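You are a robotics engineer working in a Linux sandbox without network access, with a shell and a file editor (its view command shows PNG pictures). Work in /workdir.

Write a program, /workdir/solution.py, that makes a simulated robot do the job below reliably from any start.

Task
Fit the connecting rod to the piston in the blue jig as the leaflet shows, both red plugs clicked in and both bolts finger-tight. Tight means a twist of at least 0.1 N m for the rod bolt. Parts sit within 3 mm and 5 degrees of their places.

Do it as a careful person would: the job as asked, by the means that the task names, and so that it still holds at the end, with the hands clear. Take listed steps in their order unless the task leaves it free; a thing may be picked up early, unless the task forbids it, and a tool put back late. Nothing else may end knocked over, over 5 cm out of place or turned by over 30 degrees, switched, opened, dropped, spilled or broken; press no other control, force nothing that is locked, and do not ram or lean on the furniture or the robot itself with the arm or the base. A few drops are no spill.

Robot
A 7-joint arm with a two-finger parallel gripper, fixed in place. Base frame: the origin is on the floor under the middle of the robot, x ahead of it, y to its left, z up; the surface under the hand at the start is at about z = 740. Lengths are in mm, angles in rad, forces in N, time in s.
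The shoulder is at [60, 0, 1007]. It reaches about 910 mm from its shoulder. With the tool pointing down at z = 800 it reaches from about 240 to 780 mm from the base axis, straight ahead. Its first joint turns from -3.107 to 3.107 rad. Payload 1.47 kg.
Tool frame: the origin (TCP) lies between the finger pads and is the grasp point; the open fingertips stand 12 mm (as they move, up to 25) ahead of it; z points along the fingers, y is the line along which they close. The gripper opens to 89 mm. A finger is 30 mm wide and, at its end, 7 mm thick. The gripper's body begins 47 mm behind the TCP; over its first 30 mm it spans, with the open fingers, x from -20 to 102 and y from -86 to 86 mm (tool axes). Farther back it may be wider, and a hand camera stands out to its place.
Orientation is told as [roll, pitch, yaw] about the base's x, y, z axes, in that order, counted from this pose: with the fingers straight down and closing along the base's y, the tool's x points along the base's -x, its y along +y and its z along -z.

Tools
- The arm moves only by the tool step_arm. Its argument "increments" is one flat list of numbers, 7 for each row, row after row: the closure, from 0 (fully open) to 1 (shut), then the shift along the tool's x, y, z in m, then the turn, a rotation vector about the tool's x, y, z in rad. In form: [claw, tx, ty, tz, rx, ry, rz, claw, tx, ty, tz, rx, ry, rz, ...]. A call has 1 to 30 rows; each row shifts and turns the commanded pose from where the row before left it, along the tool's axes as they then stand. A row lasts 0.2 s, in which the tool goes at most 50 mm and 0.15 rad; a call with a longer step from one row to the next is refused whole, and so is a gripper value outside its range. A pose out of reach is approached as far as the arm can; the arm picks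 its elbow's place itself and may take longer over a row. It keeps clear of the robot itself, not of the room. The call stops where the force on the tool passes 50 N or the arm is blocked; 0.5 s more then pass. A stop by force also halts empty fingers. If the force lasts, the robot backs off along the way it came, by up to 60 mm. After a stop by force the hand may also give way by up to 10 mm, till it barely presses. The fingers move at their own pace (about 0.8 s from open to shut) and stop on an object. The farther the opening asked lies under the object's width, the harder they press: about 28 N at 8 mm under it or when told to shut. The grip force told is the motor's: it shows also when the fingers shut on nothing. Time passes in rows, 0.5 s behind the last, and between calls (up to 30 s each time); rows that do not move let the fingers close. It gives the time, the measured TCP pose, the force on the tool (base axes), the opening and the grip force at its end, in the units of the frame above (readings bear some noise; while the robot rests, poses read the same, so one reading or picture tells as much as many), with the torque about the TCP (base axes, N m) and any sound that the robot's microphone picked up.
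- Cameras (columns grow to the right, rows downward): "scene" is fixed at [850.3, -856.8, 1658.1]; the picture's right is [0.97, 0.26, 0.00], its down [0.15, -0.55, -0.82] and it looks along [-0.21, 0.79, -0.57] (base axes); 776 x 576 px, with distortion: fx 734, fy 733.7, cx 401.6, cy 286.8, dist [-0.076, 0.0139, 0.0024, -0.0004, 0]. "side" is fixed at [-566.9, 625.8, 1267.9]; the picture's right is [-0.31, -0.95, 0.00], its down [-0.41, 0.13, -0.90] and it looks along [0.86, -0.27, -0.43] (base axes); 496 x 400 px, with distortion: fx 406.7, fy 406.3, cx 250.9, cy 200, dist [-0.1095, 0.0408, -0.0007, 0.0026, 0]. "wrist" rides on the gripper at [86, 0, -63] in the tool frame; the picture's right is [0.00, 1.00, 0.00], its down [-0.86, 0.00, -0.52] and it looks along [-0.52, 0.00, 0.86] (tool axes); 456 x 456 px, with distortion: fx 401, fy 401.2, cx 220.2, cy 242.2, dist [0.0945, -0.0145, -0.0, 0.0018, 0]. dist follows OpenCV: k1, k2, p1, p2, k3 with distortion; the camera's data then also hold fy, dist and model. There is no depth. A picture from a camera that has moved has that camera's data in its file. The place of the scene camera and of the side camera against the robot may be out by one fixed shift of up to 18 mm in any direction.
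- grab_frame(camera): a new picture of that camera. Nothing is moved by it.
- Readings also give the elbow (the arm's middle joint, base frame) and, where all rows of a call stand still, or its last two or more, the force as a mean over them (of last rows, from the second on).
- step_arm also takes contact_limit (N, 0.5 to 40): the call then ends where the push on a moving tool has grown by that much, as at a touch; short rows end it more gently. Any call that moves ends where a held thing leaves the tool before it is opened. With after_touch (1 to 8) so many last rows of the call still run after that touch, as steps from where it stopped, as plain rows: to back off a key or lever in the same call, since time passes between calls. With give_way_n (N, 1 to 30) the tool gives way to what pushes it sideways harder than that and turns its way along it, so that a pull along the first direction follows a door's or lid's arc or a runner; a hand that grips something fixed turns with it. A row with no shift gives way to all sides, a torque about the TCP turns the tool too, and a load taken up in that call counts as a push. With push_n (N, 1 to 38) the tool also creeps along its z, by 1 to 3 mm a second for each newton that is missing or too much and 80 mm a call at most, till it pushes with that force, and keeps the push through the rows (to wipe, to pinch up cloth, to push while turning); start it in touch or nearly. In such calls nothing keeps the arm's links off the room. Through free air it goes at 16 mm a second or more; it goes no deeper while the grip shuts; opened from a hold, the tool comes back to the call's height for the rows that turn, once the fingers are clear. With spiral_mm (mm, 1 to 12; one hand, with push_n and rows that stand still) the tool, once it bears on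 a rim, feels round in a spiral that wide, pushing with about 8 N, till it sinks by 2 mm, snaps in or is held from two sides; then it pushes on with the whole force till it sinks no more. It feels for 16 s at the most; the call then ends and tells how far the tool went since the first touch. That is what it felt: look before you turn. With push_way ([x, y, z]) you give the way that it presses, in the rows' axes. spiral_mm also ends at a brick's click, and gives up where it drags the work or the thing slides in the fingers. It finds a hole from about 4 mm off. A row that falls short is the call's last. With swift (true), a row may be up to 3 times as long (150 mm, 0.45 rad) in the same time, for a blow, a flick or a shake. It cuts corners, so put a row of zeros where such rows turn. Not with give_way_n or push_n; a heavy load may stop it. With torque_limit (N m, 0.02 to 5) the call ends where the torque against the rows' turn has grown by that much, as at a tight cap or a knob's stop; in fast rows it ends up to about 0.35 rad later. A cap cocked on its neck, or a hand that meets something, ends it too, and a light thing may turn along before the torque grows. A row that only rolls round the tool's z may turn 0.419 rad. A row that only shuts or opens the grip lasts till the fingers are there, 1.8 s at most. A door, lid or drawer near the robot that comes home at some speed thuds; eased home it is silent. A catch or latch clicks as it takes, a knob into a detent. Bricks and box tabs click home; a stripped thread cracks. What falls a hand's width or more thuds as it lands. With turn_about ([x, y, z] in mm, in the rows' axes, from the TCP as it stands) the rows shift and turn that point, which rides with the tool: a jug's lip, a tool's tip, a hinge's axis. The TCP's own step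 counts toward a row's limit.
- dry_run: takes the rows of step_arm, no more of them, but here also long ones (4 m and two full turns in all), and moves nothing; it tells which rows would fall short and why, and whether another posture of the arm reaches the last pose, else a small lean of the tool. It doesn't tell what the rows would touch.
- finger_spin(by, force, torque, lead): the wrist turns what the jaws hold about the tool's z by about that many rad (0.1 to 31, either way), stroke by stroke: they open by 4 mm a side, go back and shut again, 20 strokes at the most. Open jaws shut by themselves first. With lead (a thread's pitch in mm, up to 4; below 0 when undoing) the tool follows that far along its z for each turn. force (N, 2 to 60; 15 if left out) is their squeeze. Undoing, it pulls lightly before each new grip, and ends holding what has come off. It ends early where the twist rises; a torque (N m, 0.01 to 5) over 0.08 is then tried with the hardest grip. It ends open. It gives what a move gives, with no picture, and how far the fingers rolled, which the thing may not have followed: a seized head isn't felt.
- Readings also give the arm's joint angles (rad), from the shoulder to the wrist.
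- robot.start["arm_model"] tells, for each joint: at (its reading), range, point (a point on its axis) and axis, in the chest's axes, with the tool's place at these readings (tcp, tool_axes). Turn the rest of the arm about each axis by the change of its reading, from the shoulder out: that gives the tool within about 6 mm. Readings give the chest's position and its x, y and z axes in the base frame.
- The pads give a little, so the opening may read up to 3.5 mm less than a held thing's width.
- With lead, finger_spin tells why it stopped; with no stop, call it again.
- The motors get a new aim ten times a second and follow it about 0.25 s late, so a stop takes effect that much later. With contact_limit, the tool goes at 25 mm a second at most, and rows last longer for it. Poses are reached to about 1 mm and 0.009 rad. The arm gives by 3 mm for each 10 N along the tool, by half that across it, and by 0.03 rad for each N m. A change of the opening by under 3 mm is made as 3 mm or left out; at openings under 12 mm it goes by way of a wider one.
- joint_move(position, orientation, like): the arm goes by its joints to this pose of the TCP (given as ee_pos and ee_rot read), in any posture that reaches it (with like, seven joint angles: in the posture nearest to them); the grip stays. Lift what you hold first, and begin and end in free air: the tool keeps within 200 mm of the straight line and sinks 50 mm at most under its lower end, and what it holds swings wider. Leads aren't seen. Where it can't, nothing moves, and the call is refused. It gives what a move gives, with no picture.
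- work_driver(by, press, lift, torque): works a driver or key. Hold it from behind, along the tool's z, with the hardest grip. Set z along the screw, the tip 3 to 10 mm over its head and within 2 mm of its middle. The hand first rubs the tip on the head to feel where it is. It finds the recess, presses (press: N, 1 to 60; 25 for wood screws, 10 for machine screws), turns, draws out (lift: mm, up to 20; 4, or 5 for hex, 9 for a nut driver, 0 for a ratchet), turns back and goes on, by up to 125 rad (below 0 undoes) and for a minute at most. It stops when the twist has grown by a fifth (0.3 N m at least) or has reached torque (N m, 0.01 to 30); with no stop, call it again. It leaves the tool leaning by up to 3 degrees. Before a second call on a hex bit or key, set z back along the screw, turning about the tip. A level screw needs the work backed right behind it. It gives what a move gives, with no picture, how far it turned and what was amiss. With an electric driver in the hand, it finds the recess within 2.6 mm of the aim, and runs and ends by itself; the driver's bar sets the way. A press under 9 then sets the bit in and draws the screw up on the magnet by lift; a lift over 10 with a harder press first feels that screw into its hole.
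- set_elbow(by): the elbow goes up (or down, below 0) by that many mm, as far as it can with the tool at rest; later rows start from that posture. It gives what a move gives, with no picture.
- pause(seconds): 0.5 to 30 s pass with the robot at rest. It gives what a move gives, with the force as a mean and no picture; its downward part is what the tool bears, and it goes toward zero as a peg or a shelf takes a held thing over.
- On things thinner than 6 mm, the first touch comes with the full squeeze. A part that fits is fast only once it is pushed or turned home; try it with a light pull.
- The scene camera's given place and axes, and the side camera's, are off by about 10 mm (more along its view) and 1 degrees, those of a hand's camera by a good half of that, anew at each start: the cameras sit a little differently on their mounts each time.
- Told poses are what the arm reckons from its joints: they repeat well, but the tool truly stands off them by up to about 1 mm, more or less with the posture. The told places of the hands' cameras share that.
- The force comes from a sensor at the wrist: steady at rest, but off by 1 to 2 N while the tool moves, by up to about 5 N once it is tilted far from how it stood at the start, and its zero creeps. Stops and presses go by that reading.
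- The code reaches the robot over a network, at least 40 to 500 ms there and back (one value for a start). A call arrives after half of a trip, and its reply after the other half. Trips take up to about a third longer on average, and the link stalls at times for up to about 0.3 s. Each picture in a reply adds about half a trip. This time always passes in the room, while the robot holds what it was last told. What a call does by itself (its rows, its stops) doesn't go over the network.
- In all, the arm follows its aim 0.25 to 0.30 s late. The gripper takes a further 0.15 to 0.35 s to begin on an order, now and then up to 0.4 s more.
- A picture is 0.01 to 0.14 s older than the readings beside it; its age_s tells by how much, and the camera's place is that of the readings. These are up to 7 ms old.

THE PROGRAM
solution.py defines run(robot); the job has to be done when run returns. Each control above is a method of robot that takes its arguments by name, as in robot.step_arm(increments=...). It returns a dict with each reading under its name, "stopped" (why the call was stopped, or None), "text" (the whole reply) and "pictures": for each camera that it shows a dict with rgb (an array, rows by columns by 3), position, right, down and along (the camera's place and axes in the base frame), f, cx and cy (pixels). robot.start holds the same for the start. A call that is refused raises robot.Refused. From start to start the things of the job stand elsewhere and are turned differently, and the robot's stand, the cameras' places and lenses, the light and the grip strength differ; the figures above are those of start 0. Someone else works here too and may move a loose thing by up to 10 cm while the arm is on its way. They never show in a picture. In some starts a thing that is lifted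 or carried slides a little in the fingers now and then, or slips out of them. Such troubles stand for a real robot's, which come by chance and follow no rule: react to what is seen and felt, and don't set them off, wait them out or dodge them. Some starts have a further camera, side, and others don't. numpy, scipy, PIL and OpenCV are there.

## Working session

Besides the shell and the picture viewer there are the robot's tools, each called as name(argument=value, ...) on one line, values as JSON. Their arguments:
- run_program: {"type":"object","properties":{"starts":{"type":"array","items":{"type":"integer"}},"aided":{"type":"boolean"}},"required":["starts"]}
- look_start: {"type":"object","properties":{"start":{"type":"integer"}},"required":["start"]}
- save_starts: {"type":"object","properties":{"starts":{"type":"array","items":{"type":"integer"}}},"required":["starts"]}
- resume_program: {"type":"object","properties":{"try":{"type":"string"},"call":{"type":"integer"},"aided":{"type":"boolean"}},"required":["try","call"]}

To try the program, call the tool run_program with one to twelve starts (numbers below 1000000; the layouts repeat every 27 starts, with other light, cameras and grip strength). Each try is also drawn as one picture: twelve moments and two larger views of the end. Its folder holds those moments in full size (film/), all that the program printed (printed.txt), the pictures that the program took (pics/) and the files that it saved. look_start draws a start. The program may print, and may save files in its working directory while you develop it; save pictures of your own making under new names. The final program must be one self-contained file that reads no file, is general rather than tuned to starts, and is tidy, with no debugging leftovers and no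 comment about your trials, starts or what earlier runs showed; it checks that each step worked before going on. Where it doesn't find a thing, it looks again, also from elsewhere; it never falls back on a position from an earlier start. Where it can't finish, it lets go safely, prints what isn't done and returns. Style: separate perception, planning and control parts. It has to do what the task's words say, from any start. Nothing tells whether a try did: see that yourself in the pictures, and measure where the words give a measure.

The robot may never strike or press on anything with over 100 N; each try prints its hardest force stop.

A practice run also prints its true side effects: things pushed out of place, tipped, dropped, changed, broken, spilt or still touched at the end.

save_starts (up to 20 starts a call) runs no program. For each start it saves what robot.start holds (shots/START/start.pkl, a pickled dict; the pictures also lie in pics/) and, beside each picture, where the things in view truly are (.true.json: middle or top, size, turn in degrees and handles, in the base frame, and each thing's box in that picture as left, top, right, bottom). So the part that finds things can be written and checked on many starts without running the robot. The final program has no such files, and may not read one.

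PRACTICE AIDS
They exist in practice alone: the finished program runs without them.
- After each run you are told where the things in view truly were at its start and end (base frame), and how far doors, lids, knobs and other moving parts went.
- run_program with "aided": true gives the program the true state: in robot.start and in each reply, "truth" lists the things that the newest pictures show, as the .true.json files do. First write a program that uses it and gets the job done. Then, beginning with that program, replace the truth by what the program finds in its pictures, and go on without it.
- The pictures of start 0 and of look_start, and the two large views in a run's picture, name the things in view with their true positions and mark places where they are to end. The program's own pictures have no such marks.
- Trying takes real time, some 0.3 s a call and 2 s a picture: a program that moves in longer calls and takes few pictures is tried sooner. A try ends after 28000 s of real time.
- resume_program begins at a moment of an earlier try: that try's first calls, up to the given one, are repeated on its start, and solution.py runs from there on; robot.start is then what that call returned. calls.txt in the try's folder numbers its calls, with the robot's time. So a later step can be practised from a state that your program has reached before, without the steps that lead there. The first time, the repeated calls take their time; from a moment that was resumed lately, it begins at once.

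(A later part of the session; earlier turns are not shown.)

```bash
cd /workdir; cat src/p4_grasp.py src/p4c_transfer.py; cat mk.sh
```

```text
AS_IT_IS = np.eye(4)[None]


class Holds:
    """Poses of the tool in a part's frame, with the jaws' width and a cost for each.

    The holds of a family differ only in how far the jaws stand to one side.
    """

    def __init__(self, T, width, cost=0.0, family=0):
        self.T = np.asarray(T, float).reshape(-1, 4, 4)
        self.width, self.cost, self.family = (np.broadcast_to(v, len(self.T)) for v in (width, cost, family))

    def __len__(self):
        return len(self.T)

    def __getitem__(self, index):
        return Holds(self.T[index], self.width[index], self.cost[index], self.family[index])

    def best_of_each_family(self, costs):
        order = np.argsort(costs)
        order = order[np.isfinite(costs[order])]
        return order[np.unique(self.family[order], return_index=True)[1]]


@functools.lru_cache(None)
def holds_of(kind):
    """All the holds that the grips of a kind of part allow."""
    found = []
    families = [(grip, tilt, side) for grip in kind.grips for tilt in grip.tilts for side in (1, -1)]
    for family, (grip, tilt, side) in enumerate(families):
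        R = frame_from(turn(grip.across * tilt) @ grip.toward, side * grip.across)
        slide, depth = grid(grip.slides, grip.depths).T[:, :, None]
        slide = slide * side
        sideways, _, ahead = ((grip.contacts - grip.anchor) @ R).T
        inside = np.minimum(np.minimum(14.5 - np.abs(sideways - slide), depth - 1 - ahead), 34 + ahead - depth)
        cover = np.clip(inside / 2, 0, 1)
        share = cover.sum(1) / grip.need
        off_middle = np.abs((cover * (sideways - slide)).sum(1)) / np.maximum(cover.sum(1), 1e-6)
        off_anchor = np.abs((cover * sideways).sum(1)) / np.maximum(cover.sum(1), 1e-6)
        cost = grip.cost + 2.5 * np.maximum(1 - share, 0) + 0.02 * off_middle + grip.centring * off_anchor
        behind = np.max((depth - 1 - ahead) * (inside > 0) * (np.abs(sideways - slide) < 12), axis=1)
        cost += 0.4 * shortfall(behind, grip.reserve)
        poses = np.array([pose(grip.anchor + R @ [s, 0, d - fingertip(grip.width)], R)
                          for s, d in zip(slide[:, 0], depth[:, 0])])
        loose = np.all([blades(grip.width + 1.8).clearance(poses @ pose(grip.margin * by), [Body(kind.mesh, np.eye(4))], 1) > 0.1
                        for by in ((X, -X, Z) if grip.margin else [Z])], axis=0)
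        found += [(poses[i], grip.width, cost[i], 20 * family + i % len(grip.depths))
                  for i in np.flatnonzero(loose & (share > 0.4))]
    return Holds(*map(np.array, zip(*found)))


class Seat:
    """Where a part is to go, or lies: its pose, the way it goes in, and the lengths that this run may have.

    Each option is a gap short of the pose at which the jaws may let go, how much wider
    than the part they then stand, and a cost.
    """

    def __init__(self, kind, T, way=-Z, runs=(45, 14), options=((0, 13, 0), (0, 7, 0.6), (0, 4, 1.2)), steepest=rad(66)):
        self.kind, self.T, self.way, self.runs = kind, T, way, runs
        self.options, self.steepest = options, steepest

    def short(self, gap):
        return shifted(self.T, -self.way * gap)


class Visit:
    """How the hand comes to a seat and leaves it.

    `tool` is its pose at the seat, `loaded` the pose clear of the seat with the part,
    `empty` that without it; each has its posture.
    """

    def __init__(self, hold, width, opening, gap, tool, loaded, empty):
        self.hold, self.width, self.opening, self.gap = hold, width, opening, gap
        (self.tool, self.q), (self.loaded, self.loaded_q), (self.empty, self.empty_q) = tool, loaded, empty

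    def shift(self, by):
        self.tool, self.loaded, self.empty = (shifted(T, by) for T in (self.tool, self.loaded, self.empty))


class Station:
    """What each of the holds costs at a seat, in each of the part's like poses."""

    def __init__(self, space, seat, holds, alike=None):
        self.space, self.seat, self.holds = space, seat, holds
        self.alike = seat.kind.alike if alike is None else alike
        poses = (seat.T @ self.alike @ holds.T[:, None]).reshape(-1, 4, 4)
        widths = np.repeat(holds.width, len(self.alike))
        tilt = np.arccos(np.clip(-poses[:, 2, 2], -1, 1))
        cost, self.option = np.full(len(poses), np.inf), np.zeros(len(poses), int)
        possible = (tilt < seat.steepest) & space.kinematics.in_reach(poses)
        for width in np.unique(widths):
            for number, (gap, spread, extra) in enumerate(seat.options):
                index = np.flatnonzero(possible & (widths == width) & (cost > extra + 0.3))
                found = extra + self._crowding(poses[index], gap, float(width), float(min(width + spread, 88)))
                better = found < cost[index]
                cost[index[better]], self.option[index[better]] = found[better], number
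        poses[:, :3, 3] -= np.array(seat.options)[self.option, :1] * seat.way
        index = np.flatnonzero(np.isfinite(cost))
        self.q = np.zeros((len(poses), 7))
        self.q[index], strain = space.postures(poses[index])
        cost[index] += strain
        if seat.runs[0] > 100:
            ends = poses[index]
            ends[:, :3, 3] -= seat.runs[0] * seat.way
            q, reached = space.kinematics.refine(ends, self.q[index])
            cost[index] += 1.5 * (~reached | ~space.kinematics.within_limits(q) | (space.of_arm(q, 5) < 3))
        cost += 0.6 * tilt + 0.35 * tilt ** 2 + 0.6 * np.abs(poses[:, 2, 1])
        self.poses, self.cost = poses, cost.reshape(len(holds), len(self.alike))

    def _crowding(self, poses, gap, width, opening):
        cost, blade, body, runs = np.zeros(len(poses)), self.space.of_blades, self.space.of_bulk, self.seat.runs
        for clearance, back, jaws, least, ample, weight in (
                (blade, gap, opening, 0.6, 2.5, 0.25), (body, gap, opening, 2.4, 10, 0.07), (blade, gap, width, 0.6, 2.5, 0.2),
                (body, max(runs[-1], gap), width, 2.4, 8, 0.05), (body, runs[0], width, -np.inf, 5, 0.2)):
            index = np.flatnonzero(np.isfinite(cost))
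            there = poses[index]
            there[:, :3, 3] -= back * self.seat.way
            found = clearance(there, jaws, ample)
            cost[index] += np.where(found > least, weight * (ample - found), np.inf)
        return cost

    @property
    def least(self):
        return self.cost.min(1)

    def visit(self, h):
        """The cheapest visit with hold h; None if its way in or out is barred, and then it is struck off."""
        variant = int(np.argmin(self.cost[h]))
        i = h * len(self.alike) + variant
        seat, tool, q, width = self.seat, self.poses[i], self.q[i], float(self.holds.width[h])
        gap, spread, _ = seat.options[self.option[i]]
        opening = min(width + spread, 88)

        def first_free(space, jaws, shifts):
            ends = ((shifted(tool, by), space.line(q, tool, shifted(tool, by), jaws, least=1.5)) for by in shifts)
            return next((end for end in ends if end[1] is not None), None)

        loaded = first_free(self.space, width, [-seat.way * max(run - gap, 5) for run in seat.runs])
        beside = Space(self.space.kinematics, [*self.space.bodies, Body(seat.kind.mesh, seat.short(gap))])
        empty = loaded and first_free(beside if spread else self.space, opening,
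                                      [way * length for length in (45, 22, 9) for way in (-tool[:3, 2], -seat.way, Z)])
        if empty:
            return Visit(self.alike[variant] @ self.holds.T[h], width, opening, gap, (tool, q), loaded, empty)
        self.cost[h, variant] = np.inf
        return None


def cheapest(stations, extra):
    """The least cost of one hold at all the stations, and its visit to each; or infinity and None."""
    for _ in range(120):
        total = extra + sum(station.least for station in stations)
        if not np.isfinite(total).any():
            break
        h = int(np.argmin(total))
        visits = [station.visit(h) for station in stations]
        if all(visits):
            return total[h], visits
    return np.inf, None


def visit_with(space, seat, holds, alike=None):
    """The cheapest visit to the seat with any of the holds, or None."""
    _, visits = cheapest([Station(space, seat, holds, alike)], holds.cost)
    return visits and visits[0]


def clear_spots(space, jig, radius):
    """Places on the bench, the roomiest first, where a part can be set down to take it anew."""
    places = grid(span(-300, 560, 20), span(BENCH[0, 1] + max(radius + 10, 45), BENCH[1, 1] - 70, 15), [0])
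    spots, things = apply(jig, places), [body for body in space.bodies if body.mesh is not ROOM]

    def room_at(height, cap):
        return np.min([body.mesh.distance(apply(inv(body.T), spots + Z * height), cap) for body in things], axis=0)

    reach = np.linalg.norm((spots - space.kinematics.shoulder)[:, :2], axis=1)
    merit = (room_at(15, 70) / 70 + np.minimum(room_at(130, 170), WALL - places[:, 1]) / 170 - np.abs(reach - 470) / 250
             + np.minimum(places[:, 1] - BENCH[0, 1], 100) / 120 + np.minimum(BENCH[1, 0] - places[:, 0], 150) / 200)
    merit[room_at(8, 80) < min(radius, 50) + 10] = -np.inf
    while np.isfinite(merit.max()):
        spot = spots[np.argmax(merit)]
        yield spot
        merit[np.linalg.norm(spots - spot, axis=1) < 90] = -np.inf


def stages(space, spot, kind, rests, all_round=False):
    """Poses that lay a part on the spot, clear of all else, in each of the rests and turned every way that matters."""
    skin = load_of(kind, np.eye(4))
    for rest, yaw in itertools.product(rests, span(0, 330, 30)):
        if all_round or abs(rest[2, 2]) < 0.99 or yaw < (1 if kind.lathed else 180):
            T = spin(Z, rad(yaw)) @ rest
            T = shifted(T, spot - [*apply(T, kind.mesh.middle)[:2], apply(T, kind.mesh.corners)[:, 2].min()])
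            if skin.clearance(shifted(T, 6 * Z)[None], space.bodies, 5)[0] > 4:
                yield T


class Transfer:
    """Plans how a part gets to its seat.

    A plan is the visit that picks the part up and the seat to bring it to: its own, or one on the bench
    from which it can be taken in a better way. The bolder the plan, the more the choice is left to chance.
    """

    REGRASP_COST, DEAD_END_COST = 2.0, 30.0

    def __init__(self, space, jig, part, seat, boldness):
        self.space, self.part, self.boldness, self.holds = space, part, boldness, holds_of(part.kind)
        self.spots = list(itertools.islice(clear_spots(space, jig, part.mesh.radius), 4))
        self.place = self._station(seat)
        self.to_place = self.holds.cost + self.place.least
        self.has_way_in = np.isfinite(self.to_place.min())
        self.laying = [(drop, spread, 0.15 * drop + extra) for drop in part.kind.drops
                       for spread, extra in ((13, 0), (7, 0.6), (4, 1.2))]

    def _station(self, seat):
        station = Station(self.space, seat, self.holds)
        station.cost += self.boldness * DICE.random((self.holds.family.max() + 1, len(station.alike)))[self.holds.family]
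        return station

    def by_grips(self):
        """A plan with the grips that are known for the kind of part, or None."""
        kind, holds = self.part.kind, self.holds
        pick = self._station(Seat(kind, upright(self.part), runs=(165, 60, 14) if kind is ROD else (45, 14)))
        best, visits = cheapest([pick, self.place], holds.cost)
        plan, to_pick = visits and (visits[0], self.place.seat), holds.cost + pick.least
        if not np.isfinite(to_pick.min()) or best < self.REGRASP_COST + 0.5 * to_pick.min() + self.to_place.min():
            return plan
        if plan and kind is ROD:
            return plan
        first = Station(self.space, pick.seat, holds[holds.best_of_each_family(to_pick)])
        cost, staged = self._by_way_of_bench(first, kind.rests, best, self._few(self.to_place), options=self.laying)
        if cost > self.DEAD_END_COST and not kind.lathed:
            first = Station(self.space, pick.seat, holds[np.isfinite(to_pick)])
            staged = self._by_way_of_bench(first, kind.rests, cost, self._in_two_steps(), options=self.laying)[1] or staged
        return staged or plan

    def anyhow(self):
        """A plan with any hold that gets the part out of a tight place, or None."""
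        part, holds = self.part, rough_holds(self.space, self.part)
        if not len(holds):
            return None
        source = Seat(part.kind, part.T, runs=(45, 14, 5), options=[(0, 4, 0)], steepest=rad(100))
        return self._by_way_of_bench(Station(self.space, source, holds, AS_IT_IS), [pose(R=part.T[:3, :3])], np.inf,
                                     self._few(self.to_place), options=[(0, 4, 0), (3, 4, 1), (7, 4, 2)],
                                     steepest=rad(100))[1]

    def _few(self, costs):
        """The best hold of each family, at these costs."""
        return Holds(self.holds.T, self.holds.width, costs)[self.holds.best_of_each_family(costs)]

    def _from_stage(self, T, holds):
        """The least cost of taking the part from where it is laid at T, and on to its seat, with one of the holds."""
        return self.REGRASP_COST + np.min(Station(self.space, Seat(self.part.kind, T), holds).least + holds.cost)

    def _in_two_steps(self):
        """The holds, with their costs, that bring the part to its seat at once or by way of the bench."""
        kind, holds, costs, direct = self.part.kind, self.holds, self.to_place, self._few(self.to_place)
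        for T in (T for spot in self.spots[:1] for T in stages(self.space, spot, kind, kind.rests)):
            onward = self._from_stage(T, direct)
            if np.isfinite(onward):
                laid = Station(self.space, Seat(kind, T, options=self.laying), holds).least
                costs = np.minimum(costs, onward + 0.5 * (holds.cost + laid))
        return Holds(holds.T, holds.width, costs)[np.isfinite(costs)]

    def _by_way_of_bench(self, first, rests, best, second, **manner):
        """The cost and the plan with a hold of the first station, a rest and a second hold; or best and None."""
        space, kind, plan = self.space, self.part.kind, None
        for spot in self.spots:
            for T in stages(space, spot, kind, rests, first.alike is AS_IT_IS):
                there = Station(space, Seat(kind, T, **manner), first.holds, first.alike)
                if np.isfinite(there.least).any():
                    dead_end = self.DEAD_END_COST if T[2, :3] @ upright(self.part)[2, :3] > 0.9 else np.inf
                    onward = min(self._from_stage(T, second), dead_end) + self.boldness * DICE.random()
                    if onward + 0.5 * np.min(there.least + first.least + first.holds.cost) < best:
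                        cost, visits = cheapest([first, there], first.holds.cost)
                        if onward + 0.5 * cost < best:
                            best, plan = onward + 0.5 * cost, (visits[0], there.seat)
            if best < second.cost.min() + 7 or len(second) > 400 and best < self.DEAD_END_COST:
                break
        return best, plan
# mk.sh [RUN CALL [STEPS [experiment.py]]] : dev build, optionally resuming from a saved state
cat src/*.py dev.py > solution.py
if [ -n "$1" ]; then echo "RESUME='$(ls -d /workdir/runs/$1*/state_$2.pkl | tail -1)'; STEPS=${3:-20}" >> solution.py; fi
if [ -n "$4" ]; then cat $4 >> solution.py; fi
python -m pyflakes solution.py 2>/dev/null | head
```

```bash
cd /workdir; cat slips.py; cat sum.py; ls runs | tail -60 | tr '\n' ' '; cat dev.py
```

```text
import sys,glob,re
for pat in sys.argv[1:]:
  for f in sorted(glob.glob(f'/workdir/runs/{pat}*/log.txt')):
    o=[];cur=''
    for l in open(f):
        l=l.strip()
        if l.startswith('=='): cur=''.join(w[:2] for w in l.split()[1:3] if w.isalpha())
        if l.startswith('picked'): o.append(cur)
        if 'did not come up' in l: o.append(cur+'!LIFT')
        if l.startswith('!!!') and ('left the tool' in l or 'slipped' in l): o[-1]+='!DROP'
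        m=re.match(r'pads (\S+) \[\s*(\S+)\s+(\S+)\s*\] (\S+) deg',l)
        if m and o and float(m[1])>.3 and (max(abs(float(m[2])),abs(float(m[3])))>2.3 or abs(float(m[4]))>3.5): o[-1]+='(%s,%s,%s)'%m.groups()[1:]
    print(f.split('/')[-2],' '.join(o))
# sum.py RUNPREFIX : anomalies of each try
import sys,glob,re
for d in sorted(sum((glob.glob(f'/workdir/runs/{a}*') for a in sys.argv[1:]),[]),key=lambda d:(d.split('/')[-1][:3],int(re.findall(r'start(\d+)',d)[0]))):
    try: ls=open(d+'/log.txt').read().splitlines()
    except OSError: continue
    st=int(re.findall(r'start(\d+)',d)[0]); print('#',d.split('/')[-1],'L%d'%(st%27)); step=''
    for l in ls:
        s=l.strip()
        if s.startswith('=='): step=' '.join(s.split('[')[0].split()[1:-1])
        elif s.startswith(('!!!','ROUGH','SHOVE','FINAL','end','Trace','search')) or ('***' in s and 'snap' not in s) or 'Error' in s: print('  ',step+':' if s[:3] not in('FIN','end') else '',re.sub(r'\s+',' ',s)[:170])
031_start50 031_start51 031_start52 031_start53 032_start1 033_start0 033_start2 033_start4 034_start10 034_start11 034_start3 034_start5 034_start6 034_start7 034_start8 034_start9 035_start8 036_start8 037_start8 038_start8 039_start8 040_start8 041_start8 042_start8 043_start8 044_start13 044_start15 044_start16 044_start18 044_start9 045_start13 045_start15 045_start16 045_start18 045_start9 046_start18 047_start18 048_start12 048_start14 048_start17 048_start19 048_start20 048_start21 048_start22 048_start23 049_start14 050_start14 051_start17 051_start20 051_start22 051_start24 052_start14 053_start22 054_start22 055_start22 056_start22 057_start10 057_start24 057_start25 057_start26 

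# ---- development only ----
import pickle,json,time,traceback,sys
LOG=open('log.txt','w'); SHOTS=[]; G={'J':np.eye(4),'calls':0,'clock':0,'depth':0}; START={}; T00=time.time()
np.set_printoptions(precision=2,suppress=True,linewidth=170)
def L(*a): print('  '*G['depth']+' '.join(map(str,a)),file=LOG,flush=True)
def rel(J,T):
    D=inv(J)@T; return '%s r%s'%(D[:3,3].round(1),np.degrees(rotvec(D[:3,:3])).round(1))
def at(p): return apply(inv(G['J']),p).round(1)
def desc(T):
    D=inv(G['J'])@T; return '%s tilt %.0f lean %.0f cam %.0f'%(D[:3,3].round(1),np.degrees(np.arccos(np.clip(-D[2,2],-1,1))),np.degrees(np.arcsin(D[2,1])),np.degrees(heading(D[:3,0])))
def pdesc(p): return '%s %s %s %.2f'%(p.kind.name,at(p.T[:3,3]),'lying' if p.lying else 'z%s'%(G['J'][:3,:3].T@p.T[:3,2]).round(2),p.share)
def wrap(owner,name,after=None,before=None,nest=False):
    f=getattr(owner,name) if owner else globals()[name]
    def g(*a,**k):
        pre=before(*a,**k) if before else None
        G['depth']+=nest; t=time.process_time()
        try: r=f(*a,**k)
        finally: G['depth']-=nest
        G['dt']=time.process_time()-t
        try: after and after(r,pre,*a,**k)
        except SystemError: raise
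        except Exception as e: L('log error',name,repr(e))
        return r
    setattr(owner,name,g) if owner else globals().__setitem__(name,g)
def shot(v,_,arm,mount):
    f=sys._getframe(2); tag=[]
    while f and len(tag)<2:
        if f.f_code.co_name not in('picture','<listcomp>','g','tour','close_look'): tag.append(f.f_code.co_name)
        f=f.f_back
    v.tag='%d %s'%(len(SHOTS),' '.join(tag)); v.n=len(SHOTS)
    SHOTS.append(dict(jpg=cv2.imencode('.png',v.rgb)[1],lens=dict(f=v.focal[0],fy=v.focal[1],cx=v.centre[0],cy=v.centre[1],dist=v.dist,position=v.told[:3,3],right=v.told[:3,0],down=v.told[:3,1],along=v.told[:3,2]),tag=v.tag,tool=v.tool,opening=v.opening,mount=mount,truth=G.get('truth'),call=G['calls'],
        bodies=[(next(k for k,m in MESHES.items() if m is b.mesh),b.T) for b in G['lookout'].scene.bodies()] if G.get('lookout') and G['lookout'].scene else [], load=G.get('handler') and G['handler'].load and (G['handler'].load.kind.name,G['handler'].load.hold)))
MESHES={'jig':JIG,'piston':PISTON,'stand':STAND,'wide':WIDE_BOARD,'narrow':NARROW_BOARD,'leaflet':LEAFLET,**{k.name:k.mesh for k in STOCK}}
def N(): return '[c%d p%d]'%(G['calls'],len(SHOTS)-1)
def st(a): return '%s F%s op %.1f %s'%(at(a.T[:3,3]),(a.force@G['J'][:3,:3]).round(1),a.opening,(a.stopped or '').split(': ')[-1][:45])
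wrap(Arm,'picture',shot)
def noted(r,_,a,reply):
    G['clock']=reply.get('clock',0); G['moment']=reply.get('moment')
    for l in reply.get('text','').split('\n'):
        if l.startswith('heard'): L('***',l,N())
wrap(Arm,'_note',noted)
wrap(Arm,'slide',lambda r,_,a,goal,step,touch: r or L('touch',touch,st(a),'to go %.1f'%gap(a.T,goal)[0],N()))
wrap(Arm,'feel_in',lambda r,p,a,way,f,s: L('spiral',f,s,'moved',((a.T[:3,3]-p)@G['J'][:3,:3]).round(1),st(a),N()),lambda a,*k:a.T[:3,3])
wrap(Arm,'screw',lambda r,_,a,*k: L('screw',r,G.get('rolled'),st(a),N()))
wrap(Arm,'stroke',lambda r,p,a,*k: L('stroke',r,'q7 %.2f'%a.q[6],st(a),'%.1f s real %.0f'%(G['clock']-p[0],time.time()-p[1])),lambda *a:(G['clock'],time.time()))
wrap(Arm,'true_up',lambda r,p,a: (p[0]>.8 or p[1]>.012) and L('true_up %.1f %.3f -> %.1f %.3f'%(*p,*gap(a.T,a.aim))),lambda a:gap(a.T,a.aim))
wrap(Router,'route',lambda r,_,*a: (r is None or G['dt']>1.5) and L('route',''.join('L' if l[2] else 'J' for l in r) if r else None,'%.0fs'%G['dt']))
wrap(Lookout,'__init__',lambda r,_,s,a: G.update(lookout=s)); wrap(Handler,'__init__',lambda r,_,s,*a: G.update(handler=s))
wrap(Scene,'__init__',lambda r,_,s,jig: G.update(J=jig))
wrap(None,'calibrated',lambda r,_,m,j,V,*a: len(V)>4 and L('cal',rel(j,r[1]),'mount',rel(np.eye(4),r[0]),len(V)))
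wrap(Scene,'chart_fixtures',lambda r,_,s,V: L('fixtures',*['%s %s'%(k,at(b.T[:3,3]).round()[:2]) for k,b in s.fixtures.items()],'%.0fs'%G['dt']))
wrap(Scene,'review',lambda r,p,s,V: L('review',len(V),'new:','; '.join(pdesc(x) for x in s.loose if x not in p),'doubts',[at(x).round()[:2].tolist() for x in r],'lacking',[k.name for k in s.lacking()],'%.0fs'%G['dt'],N()),lambda s,V:list(s.loose),True)
wrap(Scene,'confirm',lambda r,p,s,part,V: L('confirm',r,pdesc(part),'by %.1f mm %.1f deg'%tuple(np.array(part.kind.misfit(p,part.T))*[1,57.3]),N()),lambda s,part,V:part.T)
wrap(Lookout,'search',None,lambda s,k,around=None: L('search',k and k.name,None if around is None else at(around)),True)
for n_ in('by_grips','anyhow'): wrap(Transfer,n_,lambda r,_,t,n_=n_: L('plan' if n_=='by_grips' else 'ROUGH',r and (desc(r[0].tool),'w %.1f op %.0f'%(r[0].width,r[0].opening),'' if r[1] is t.place.seat else 'STAGE %s'%at(r[1].T[:3,3])),'%.0fs'%G['dt']))
wrap(None,'plan_shove',lambda r,*a: L('SHOVE',pdesc(a[2]),r and (desc(r[1]),r[0].opening,(r[3]@G['J'][:3,:2]).round()),'%.0fs'%G['dt']))
wrap(Handler,'pick',lambda r,p,h,part,V,v: L('picked op %.1f refit %.1f mm %.1f deg'%(h.arm.opening,*np.array(part.kind.misfit(inv(v.hold),inv(h.load.hold)))*[1,57.3]),N()),lambda h,part,*a:part.T)
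wrap(Handler,'carry',lambda v,_,h,seat: L('carried',desc(v.tool),'gap',v.gap,'op',v.opening,N()))
wrap(None,'shell_roll',lambda r,_,seat,*a: L('ROLL %.1f'%math.degrees(r),TR(SHELL,apply(seat.T,SHELL.mesh.middle)),'%.0fs'%G['dt'],N()))
wrap(None,'in_hand',lambda r,_,part,view,*a: L('pads %.2f'%r.share,(drift(inv(view.tool)@r.T,inv(view.tool)@part.T,part.mesh.middle)*[1,1,1,57.3,57.3,57.3]).round(1)[::2][:2],'%.1f deg'%(57.3*drift(inv(view.tool)@r.T,inv(view.tool)@part.T,part.mesh.middle)[4]),TR(part.kind,r.middle),'p%d'%view.n))
wrap(None,'common_shift',lambda r,*a: L('jig seen',(r@G['J'][:3,:3]).round(1)))
wrap(Handler,'advance',lambda r,_,h,*a: L('advanced short %.1f'%r,st(h.arm),N()))
wrap(Handler,'leave',lambda r,_,h,*a: L('left',st(h.arm),N()))
wrap(Handler,'recover',None,lambda h: h.load and L('recover',st(h.arm),N()))
wrap(None,'seated',lambda r,_,seat,*a: L('check %.2f'%r.share,rel(pose(seat.T[:3,3],G['J'][:3,:3]),pose(r.T[:3,3],r.T[:3,:3]@seat.T[:3,:3].T@G['J'][:3,:3])),TR(seat.kind,r.middle),N()))
NAMES={ROD:'connecting rod',CAP:'rod bearing cap',PIN:'gudgeon pin',SHELL:'bearing shell',CORE:'yellow transit core',SLEEVE:'dowel sleeve',PLUG:'red pin plug',BOLT:'rod bolt'}
def TR(kind,p):
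    c=[t for t in G.get('truth') or [] if t['name']==NAMES[kind]]
    if not c: return ''
    t=min(c,key=lambda t:np.linalg.norm(t['centre']-p)); return 'true %s tilt %s'%(((t['centre']-p)@G['J'][:3,:3]).round(0),t.get('tilt'))
def FINAL():
    s=G['lookout'].scene
    if s and G.get('seen'): L('FINAL',*['%s %s/%s;'%(n,((t['centre']-p.middle)@G['J'][:3,:3]).round(0).astype(int),t.get('tilt')) for n,p in s.fitted.items() for t in sorted([t for t in G['seen'].get(NAMES[p.kind],[])],key=lambda t:np.linalg.norm(t['centre']-p.middle))[:1] if p.kind in(SHELL,CORE,PIN)])
def fitting(j,name,seat,b):
    G['depth']=0; L('==',name,b,N(),'clock %.0f real %.0f cpu %.0f'%(G['clock'],time.time()-T00,time.process_time()))
    pickle.dump(dict(state=snapshot(j)),open('state_%d.pkl'%G['calls'],'wb'))
def snapshot(j):
    s=j.scene; P=lambda p:(p.kind.name,p.T,p.share,p.lying)
    return dict(jig=s.jig,white=s.white,mount=j.lookout.mount,fixtures={k:b.T for k,b in s.fixtures.items()},loose=[P(p) for p in s.loose],fitted={k:P(p) for k,p in s.fitted.items()},to_do=list(j.to_do),aim=j.arm.aim,asked=j.arm.asked,start=START)
wrap(Job,'fit',None,fitting,True)
def setback(r,_,s,*a):
    L('!!!',*a,N()); G['fails']=G.get('fails',0)+1
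    if 'is to be seen' in a[0] or G['fails']>14: raise SystemError('dev stop')
wrap(Setback,'__init__',setback)
_run=run
def print(*a,**k):
    import builtins; builtins.print(*a,**k); e=sys.exc_info()[1]
    if e is not None and not isinstance(e,(Setback,SystemError)): L('CRASH',traceback.format_exc())
def run(robot):
    START.update({k:v for k,v in robot.start.items() if k!='pictures'}); G['truth']=robot.start.get('truth')
    def spy(f):
        def g(**k):
            G['calls']+=1; r=f(**k); G['truth']=r.get('truth',G['truth']); G['rolled']=r.get('fingers rolled')
            for t in r.get('truth') or []:
                if t['name']=='bearing shell' and np.linalg.norm(at(np.array(t['centre']))-[0,0,209])<6 and t['tilt']!=G.get('tilt'):
                    G['tilt']=t['tilt']; L('TILT',180-t['tilt'],sys._getframe(2).f_code.co_name,sys._getframe(3).f_code.co_name,N())
            for n in {t['name'] for t in r.get('truth') or []}: G.setdefault('seen',{})[n]=[t for t in r['truth'] if t['name']==n]
            return r
        return g
    for n in('step_arm','joint_move','grab_frame','finger_spin'): setattr(robot,n,spy(getattr(robot,n)))
    try:
        if 'RESUME' not in globals(): _run(robot)
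        else:
            S=pickle.load(open(RESUME,'rb'))['state']; START.update(S['start']); K={k.name:k for k in STOCK}; G['calls']=int(RESUME.split('_')[-1][:-4])
            r=robot.pause(seconds=.5); robot.start={**S['start'],**r,'pictures':robot.grab_frame(camera='wrist')['pictures']}
            def P(n,*a): return Part(K[n],*a)
            arm=Arm(robot); arm.aim,arm.asked=(S['aim'],S['asked']) if gap(arm.T,S['aim'])[0]<4 else (arm.T,arm.opening); lo=Lookout(arm); lo.mount=S['mount']; lo.camera.T=lo.camera.told@lo.mount; s=lo.scene=Scene(S['jig']); s.white=S['white']
            s.fixtures={k:Body(MESHES[k.split()[0]],T) for k,T in S['fixtures'].items()}; s.loose=[P(*p) for p in S['loose']]; s.fitted={k:P(*p) for k,p in S['fitted'].items()}
            job=Job(arm,lo); job.to_do={k:v for k,v in job.seats.items() if k in S['to_do'][:STEPS]}; globals().get('experiment',lambda j:0)(job); job.work(); job.withdraw(); print('left',list(job.to_do))
    except SystemError: print('dev stop')
    except Exception as e: L(traceback.format_exc()); print('CRASH',repr(e))
    finally:
        G['depth']=0; FINAL(); L('end',N(),'clock %.0f real %.0f cpu %.0f'%(G['clock'],time.time()-T00,time.process_time()))
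        pickle.dump(dict(shots=SHOTS,start=START,jig=G['J'],mount=G['lookout'].mount),open('shots.pkl','wb'))
```

```bash
cd /workdir; cat src/q1_arm.py src/q2_lookout.py
```

```text
# ======================================================================================
# Control
# ======================================================================================

class Setback(Exception):
    """A step did not go as planned."""


TROUBLES = (Setback, ArithmeticError, LookupError, ValueError)


class Arm:
    """Moves the robot. `aim` is the pose that it was last told to take, `T` the one it measures."""

    FULLY_OPEN, SWEEP, FASTEST_ROLL = 88.8, 2.085, 0.418

    def __init__(self, robot):
        self.robot, self.kinematics, self.clicks, self.bumped = robot, Kinematics(robot.start), 0, False
        self._note(robot.start)
        self.aim, self.asked = self.T, self.opening

    def _note(self, reply):
        self.T = pose(reply["ee_pos"], Rotation.from_euler("xyz", reply["ee_rot"]).as_matrix() @ TOOL_DOWN)
        self.q = np.array(reply["joint angles"])
        self.force = np.array(reply.get("mean force", reply["contact_force"]))
        self.opening, self.stopped = reply["opening"], reply.get("stopped")
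        sounds = [line for line in reply.get("text", "").splitlines() if line.startswith("heard")]
        self.clicks += any("snap" in sound or "click" in sound for sound in sounds)

    def _step(self, rows, openings=None, **options):
        closures = np.clip(1 - np.array(openings or [self.asked] * len(rows)) / self.FULLY_OPEN, 0, 1)
        try:
            self._note(self.robot.step_arm(increments=np.column_stack([closures, rows]).ravel().tolist(), **options))
        except self.robot.Refused as refusal:
            raise Setback(f"a move was refused ({refusal})")

    @staticmethod
    def _row(start, end):
        D = inv(start) @ end
        return np.concatenate([D[:3, 3] / 1000, rotvec(D[:3, :3])])

    def rest(self, rows=3):
        self._step([np.zeros(6)] * rows)

    def set_jaws(self, opening):
        self.asked = opening
        self.rest(1)

    def slide(self, goal, step, touch):
        """Goes straight to the goal, by step mm a row, or till the force has grown by touch; tells if it got there."""
        start = self.aim
        distance, angle = gap(start, goal)
        count = max(1, math.ceil(distance / step), math.ceil(angle / (0.008 * step)))
        path = [between(start, goal, i / count) for i in range(count + 1)]
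        rows = [self._row(a, b) for a, b in zip(path, path[1:])]
        for first in range(0, count, 30):
            self._step(rows[first:first + 30], contact_limit=touch)
            if self.stopped:
                share = np.dot(self.T[:3, 3] - start[:3, 3], goal[:3, 3] - start[:3, 3]) / max(distance, 1e-6) ** 2
                on_line = "measured one" not in self.stopped and distance > 200 * angle
                self.aim = between(start, goal, share) if on_line else self.T
                return False
        self.aim = goal
        return True

    def shift(self, by, step, touch):
        return self.slide(shifted(self.aim, by), step, touch)

    def true_up(self):
        """Takes out what the tool, at rest in free air, stands off its aim."""
        distance, angle = gap(self.T, self.aim)
        if (distance > 0.8 or angle > 0.012) and distance < 8 and angle < 0.1:
            self._step([self._row(self.T, self.aim), np.zeros(6), np.zeros(6)])

    def feel_in(self, way, force, spiral):
        """Presses along the way, and feels round in a spiral for the hole."""
        self._step([np.zeros(6)] * 5, push_n=force, spiral_mm=spiral, push_way=(way @ self.aim[:3, :3]).tolist())
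        self.aim = self.T

    @staticmethod
    def _rolls(angle, step):
        count = max(1, math.ceil(abs(angle) / step))
        return [[0, 0, 0, 0, 0, angle / count]] * count

    def roll_to(self, reading):
        """Rolls the tool about its z till the last joint has that reading."""
        self._step(self._rolls(reading - self.q[6], self.FASTEST_ROLL))
        self.aim = self.T

    def stroke(self, grip, angle, step, torque):
        """Shuts the jaws to the grip, rolls by the angle and lets go; tells whether the twist rose to the torque."""
        rows = [np.zeros(6), *self._rolls(angle, step), np.zeros(6)]
        self._step(rows, [grip] * (len(rows) - 1) + [self.asked], torque_limit=torque)
        self.aim, stopped = self.T, self.stopped
        if stopped:
            self.rest(1)
        return "torque" in (stopped or "")

    def _nip_up(self, width, torque):
        """Tries the full torque on a head that has begun to bear; tells whether it took it."""
        self.roll_to(min(self.q[6], 0))
        if self.stroke(width - 8, 1.5, 0.15, torque):
            return True
        self.roll_to(0)
        self._note(self.robot.finger_spin(by=2, force=15, lead=0.05, torque=torque))
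        tight = "torque asked for" in (self.stopped or "")
        self.rest(1)
        return tight

    def screw(self, width, torque, strokes):
        """Runs a head of that width down by long, brisk rolls of the wrist; tells whether it took the torque."""
        reading, tight = self.q[6], False
        for _ in range(strokes):
            self.roll_to(-self.SWEEP)
            tight = self.stroke(width - 2, 2 * self.SWEEP, self.FASTEST_ROLL, 0.6 * torque) and self._nip_up(width, torque)
            if tight:
                break
        self.roll_to(reading)
        return tight

    def swing(self, goal, posture, stride=1.0):
        """Goes by the joints to the posture, in legs short enough to keep to the checked way."""
        start = self.q
        count = max(1, math.ceil(np.max(np.abs(posture - start) * [1, 1, 1, 1, 1, 1, 0.6]) / stride))
        for i in range(1, count + 1):
            q = start + (posture - start) * i / count
            T = goal if i == count else self.kinematics.forward(q)[0][0]
            angles = Rotation.from_matrix(T[:3, :3] @ TOOL_DOWN).as_euler("xyz")
            try:
                self._note(self.robot.joint_move(position=T[:3, 3].tolist(), orientation=angles.tolist(),
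                                                 like=q.tolist()))
            except self.robot.Refused as refusal:
                if stride < 0.3:
                    raise Setback(f"the arm found no way ({refusal})")
                return self.swing(goal, posture, stride / 2)
            self.aim = self.T if self.stopped else T
            if self.stopped:
                self._halt()

    def _halt(self):
        self.bumped = self.bumped or "force" in self.stopped
        raise Setback(f"the arm was stopped on its way ({self.stopped.split(';')[0]})")

    def travel(self, bodies, goal, posture, load=None):
        """Goes to the goal by a way that keeps clear of the bodies."""
        router = Router(Space(self.kinematics, bodies), round(self.opening, 0), load)
        legs = router.route(self.q, self.aim, posture, goal)
        if legs is None:
            raise Setback("there is no free way for the arm")
        for T, q, straight in legs:
            if not straight:
                self.swing(T, q)
            elif not self.slide(T, 5.0, 12):
                self._halt()

    def picture(self, mount):
        self.rest(2)
        view = View(self.robot.grab_frame(camera="wrist")["pictures"]["wrist"], self.T, self.opening)
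        view.T = view.told @ mount
        return view


class Lookout:
    """Takes the wrist camera to where it is needed, and keeps the scene up to date."""

    def __init__(self, arm):
        self.arm, self.mount, self.scene = arm, np.eye(4), None
        self.camera = View(arm.robot.start["pictures"]["wrist"], arm.T, arm.opening)

    def picture(self):
        self.camera = self.arm.picture(self.mount)
        return self.camera

    def tour(self, obstacles, points, screens, targets, distances, want, most, slants=(0, 20, 40)):
        """Pictures, aimed at the targets from the distances, that show each of the points from `want` sides."""
        space, camera, views = Space(self.arm.kinematics, obstacles), copy.copy(self.camera), []
        camera.opening = self.arm.opening
        options = viewpoints(space, camera, targets, distances, slants)
        for T, q in plan_looks(space, camera, self.arm.q, options, points, screens, np.mean(distances[:2]), want, most):
            with contextlib.suppress(Setback):
                self.arm.travel(obstacles, T, q)
                views.append(self.picture())
        return views

    def close_look(self, body, count=2, slants=(20, 40)):
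        scene = self.scene
        points = apply(body.T, thinned(body.mesh.points, body.mesh.radius))
        distances = np.array([170, 230, 310]) + max(body.mesh.radius - 35, 0)
        return self.tour(scene.obstacles(), points, scene.bodies(body), [body.middle], distances, count, count, slants)

    def _look_round_for_jig(self):
        kinematics = self.arm.kinematics
        for face in sorted(span(-1.5, 1.5, 0.5), key=lambda face: abs(face - self.arm.q[0])):
            q = np.array([face, -0.3, 0, 1.7, 0, np.pi - 1.4, 0])
            self.arm.travel([], kinematics.forward(q)[0][0], q)
            jig = rough_jig([self.picture()])
            if jig is not None:
                return jig
        raise Setback("the blue jig is nowhere to be seen")

    def _look_over_bench(self, jig, obstacles, screens):
        return self.tour(obstacles, apply(jig, grid(span(-460, 600, 40), span(-160, 140, 50), [10])), screens,
                         apply(jig, grid(span(-400, 500, 100), (0, 70), [0])), (330, 400), 3.5, 16)

    def survey(self, use_fixed_cameras):
        """Finds the jig, the true place of the wrist camera, and all that stands on the bench."""
        pictures, self.mount = self.arm.robot.start["pictures"], np.eye(4)
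        jig = rough_jig([View(picture) for picture in pictures.values()]) if use_fixed_cameras else None
        jig = self._look_round_for_jig() if jig is None else jig
        corners, middle = thinned(JIG.points, 50), np.array([0, 0, 70])
        views = self.tour([Body(UNSEEN, jig)], apply(jig, corners), [], [apply(jig, middle)], (300, 380), 4, 4)
        jig = rough_jig(views)
        if jig is None:
            raise Setback("the blue jig is not where it seemed to be")
        self.mount, jig = first_calibration(jig, views)
        views += self._look_over_bench(jig, [Body(UNSEEN, jig)], [Body(JIG, jig)])
        self.mount, jig = calibrated(self.mount, jig, views, (6, 4, 2, 2))
        scene = Scene(jig)
        scene.chart_fixtures(views)
        if jig_evidence(jig, views) < 0.28 or "stand" not in scene.fixtures:
            raise Setback("the pictures of the jig and the rod's stand do not agree")
        close = self.tour([*scene.obstacles(), Body(LOW_THINGS, jig)], apply(jig, corners), scene.bodies(scene.jig_body),
                          apply(jig, grid([0], [0], (60, 165))), (150, 200), 4, 5, (20, 40, 60))
        self.mount, jig = calibrated(self.mount, jig, views + close, (4, 2, 2))
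        self.scene = Scene(jig)
        self.scene.chart_fixtures(views + close)
        self._follow_up(self.scene.review(views + close))

    def _follow_up(self, doubts, kind=None):
        """Looks closely at unexplained spots, as long as parts (of the kind) are lacking."""
        for spot in doubts[:4]:
            if self.scene.lacking()[kind] if kind else self.scene.lacking():
                self.scene.review(self.close_look(Part(PIN, pose(spot + 12 * Z)), 3))

    def search(self, kind, around=None):
        """Looks for parts of a kind: near a place, or else all over the bench."""
        scene = self.scene
        obstacles = [*scene.obstacles(), Body(LOW_THINGS, scene.jig)]
        if around is None:
            views = self._look_over_bench(scene.jig, obstacles, scene.bodies())
            scene.chart_fixtures(views)
        else:
            middle = apply(inv(scene.jig), around) * [1, 1, 0] + 10 * Z
            points = middle + grid(span(-120, 120, 30), span(-120, 120, 30), [0])
            points = points[in_box(points, [*BENCH[0], 0], [*BENCH[1], 20]) & (np.linalg.norm(points - middle, axis=1) < 125)]
            targets = apply(scene.jig, middle + grid((-50, 0, 50), (-50, 0, 50), [0]))
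            views = self.tour(obstacles, apply(scene.jig, points), scene.bodies(), targets, (280, 350), 3.5, 6)
        self._follow_up(scene.review(views), kind)

    def locate(self, seat):
        """A loose part for the seat, freshly measured, and the views of it."""
        scene, searched = self.scene, False
        for _ in range(6):
            if scene.candidates(seat):
                part = scene.candidates(seat)[0]
                views = self.close_look(part)
                if not views or scene.confirm(part, views):
                    return part, views
                self.search(seat.kind, part.middle)
            elif not searched:
                self.search(seat.kind)
                searched = True
        raise Setback(f"no {seat.kind.name} is to be seen")
```

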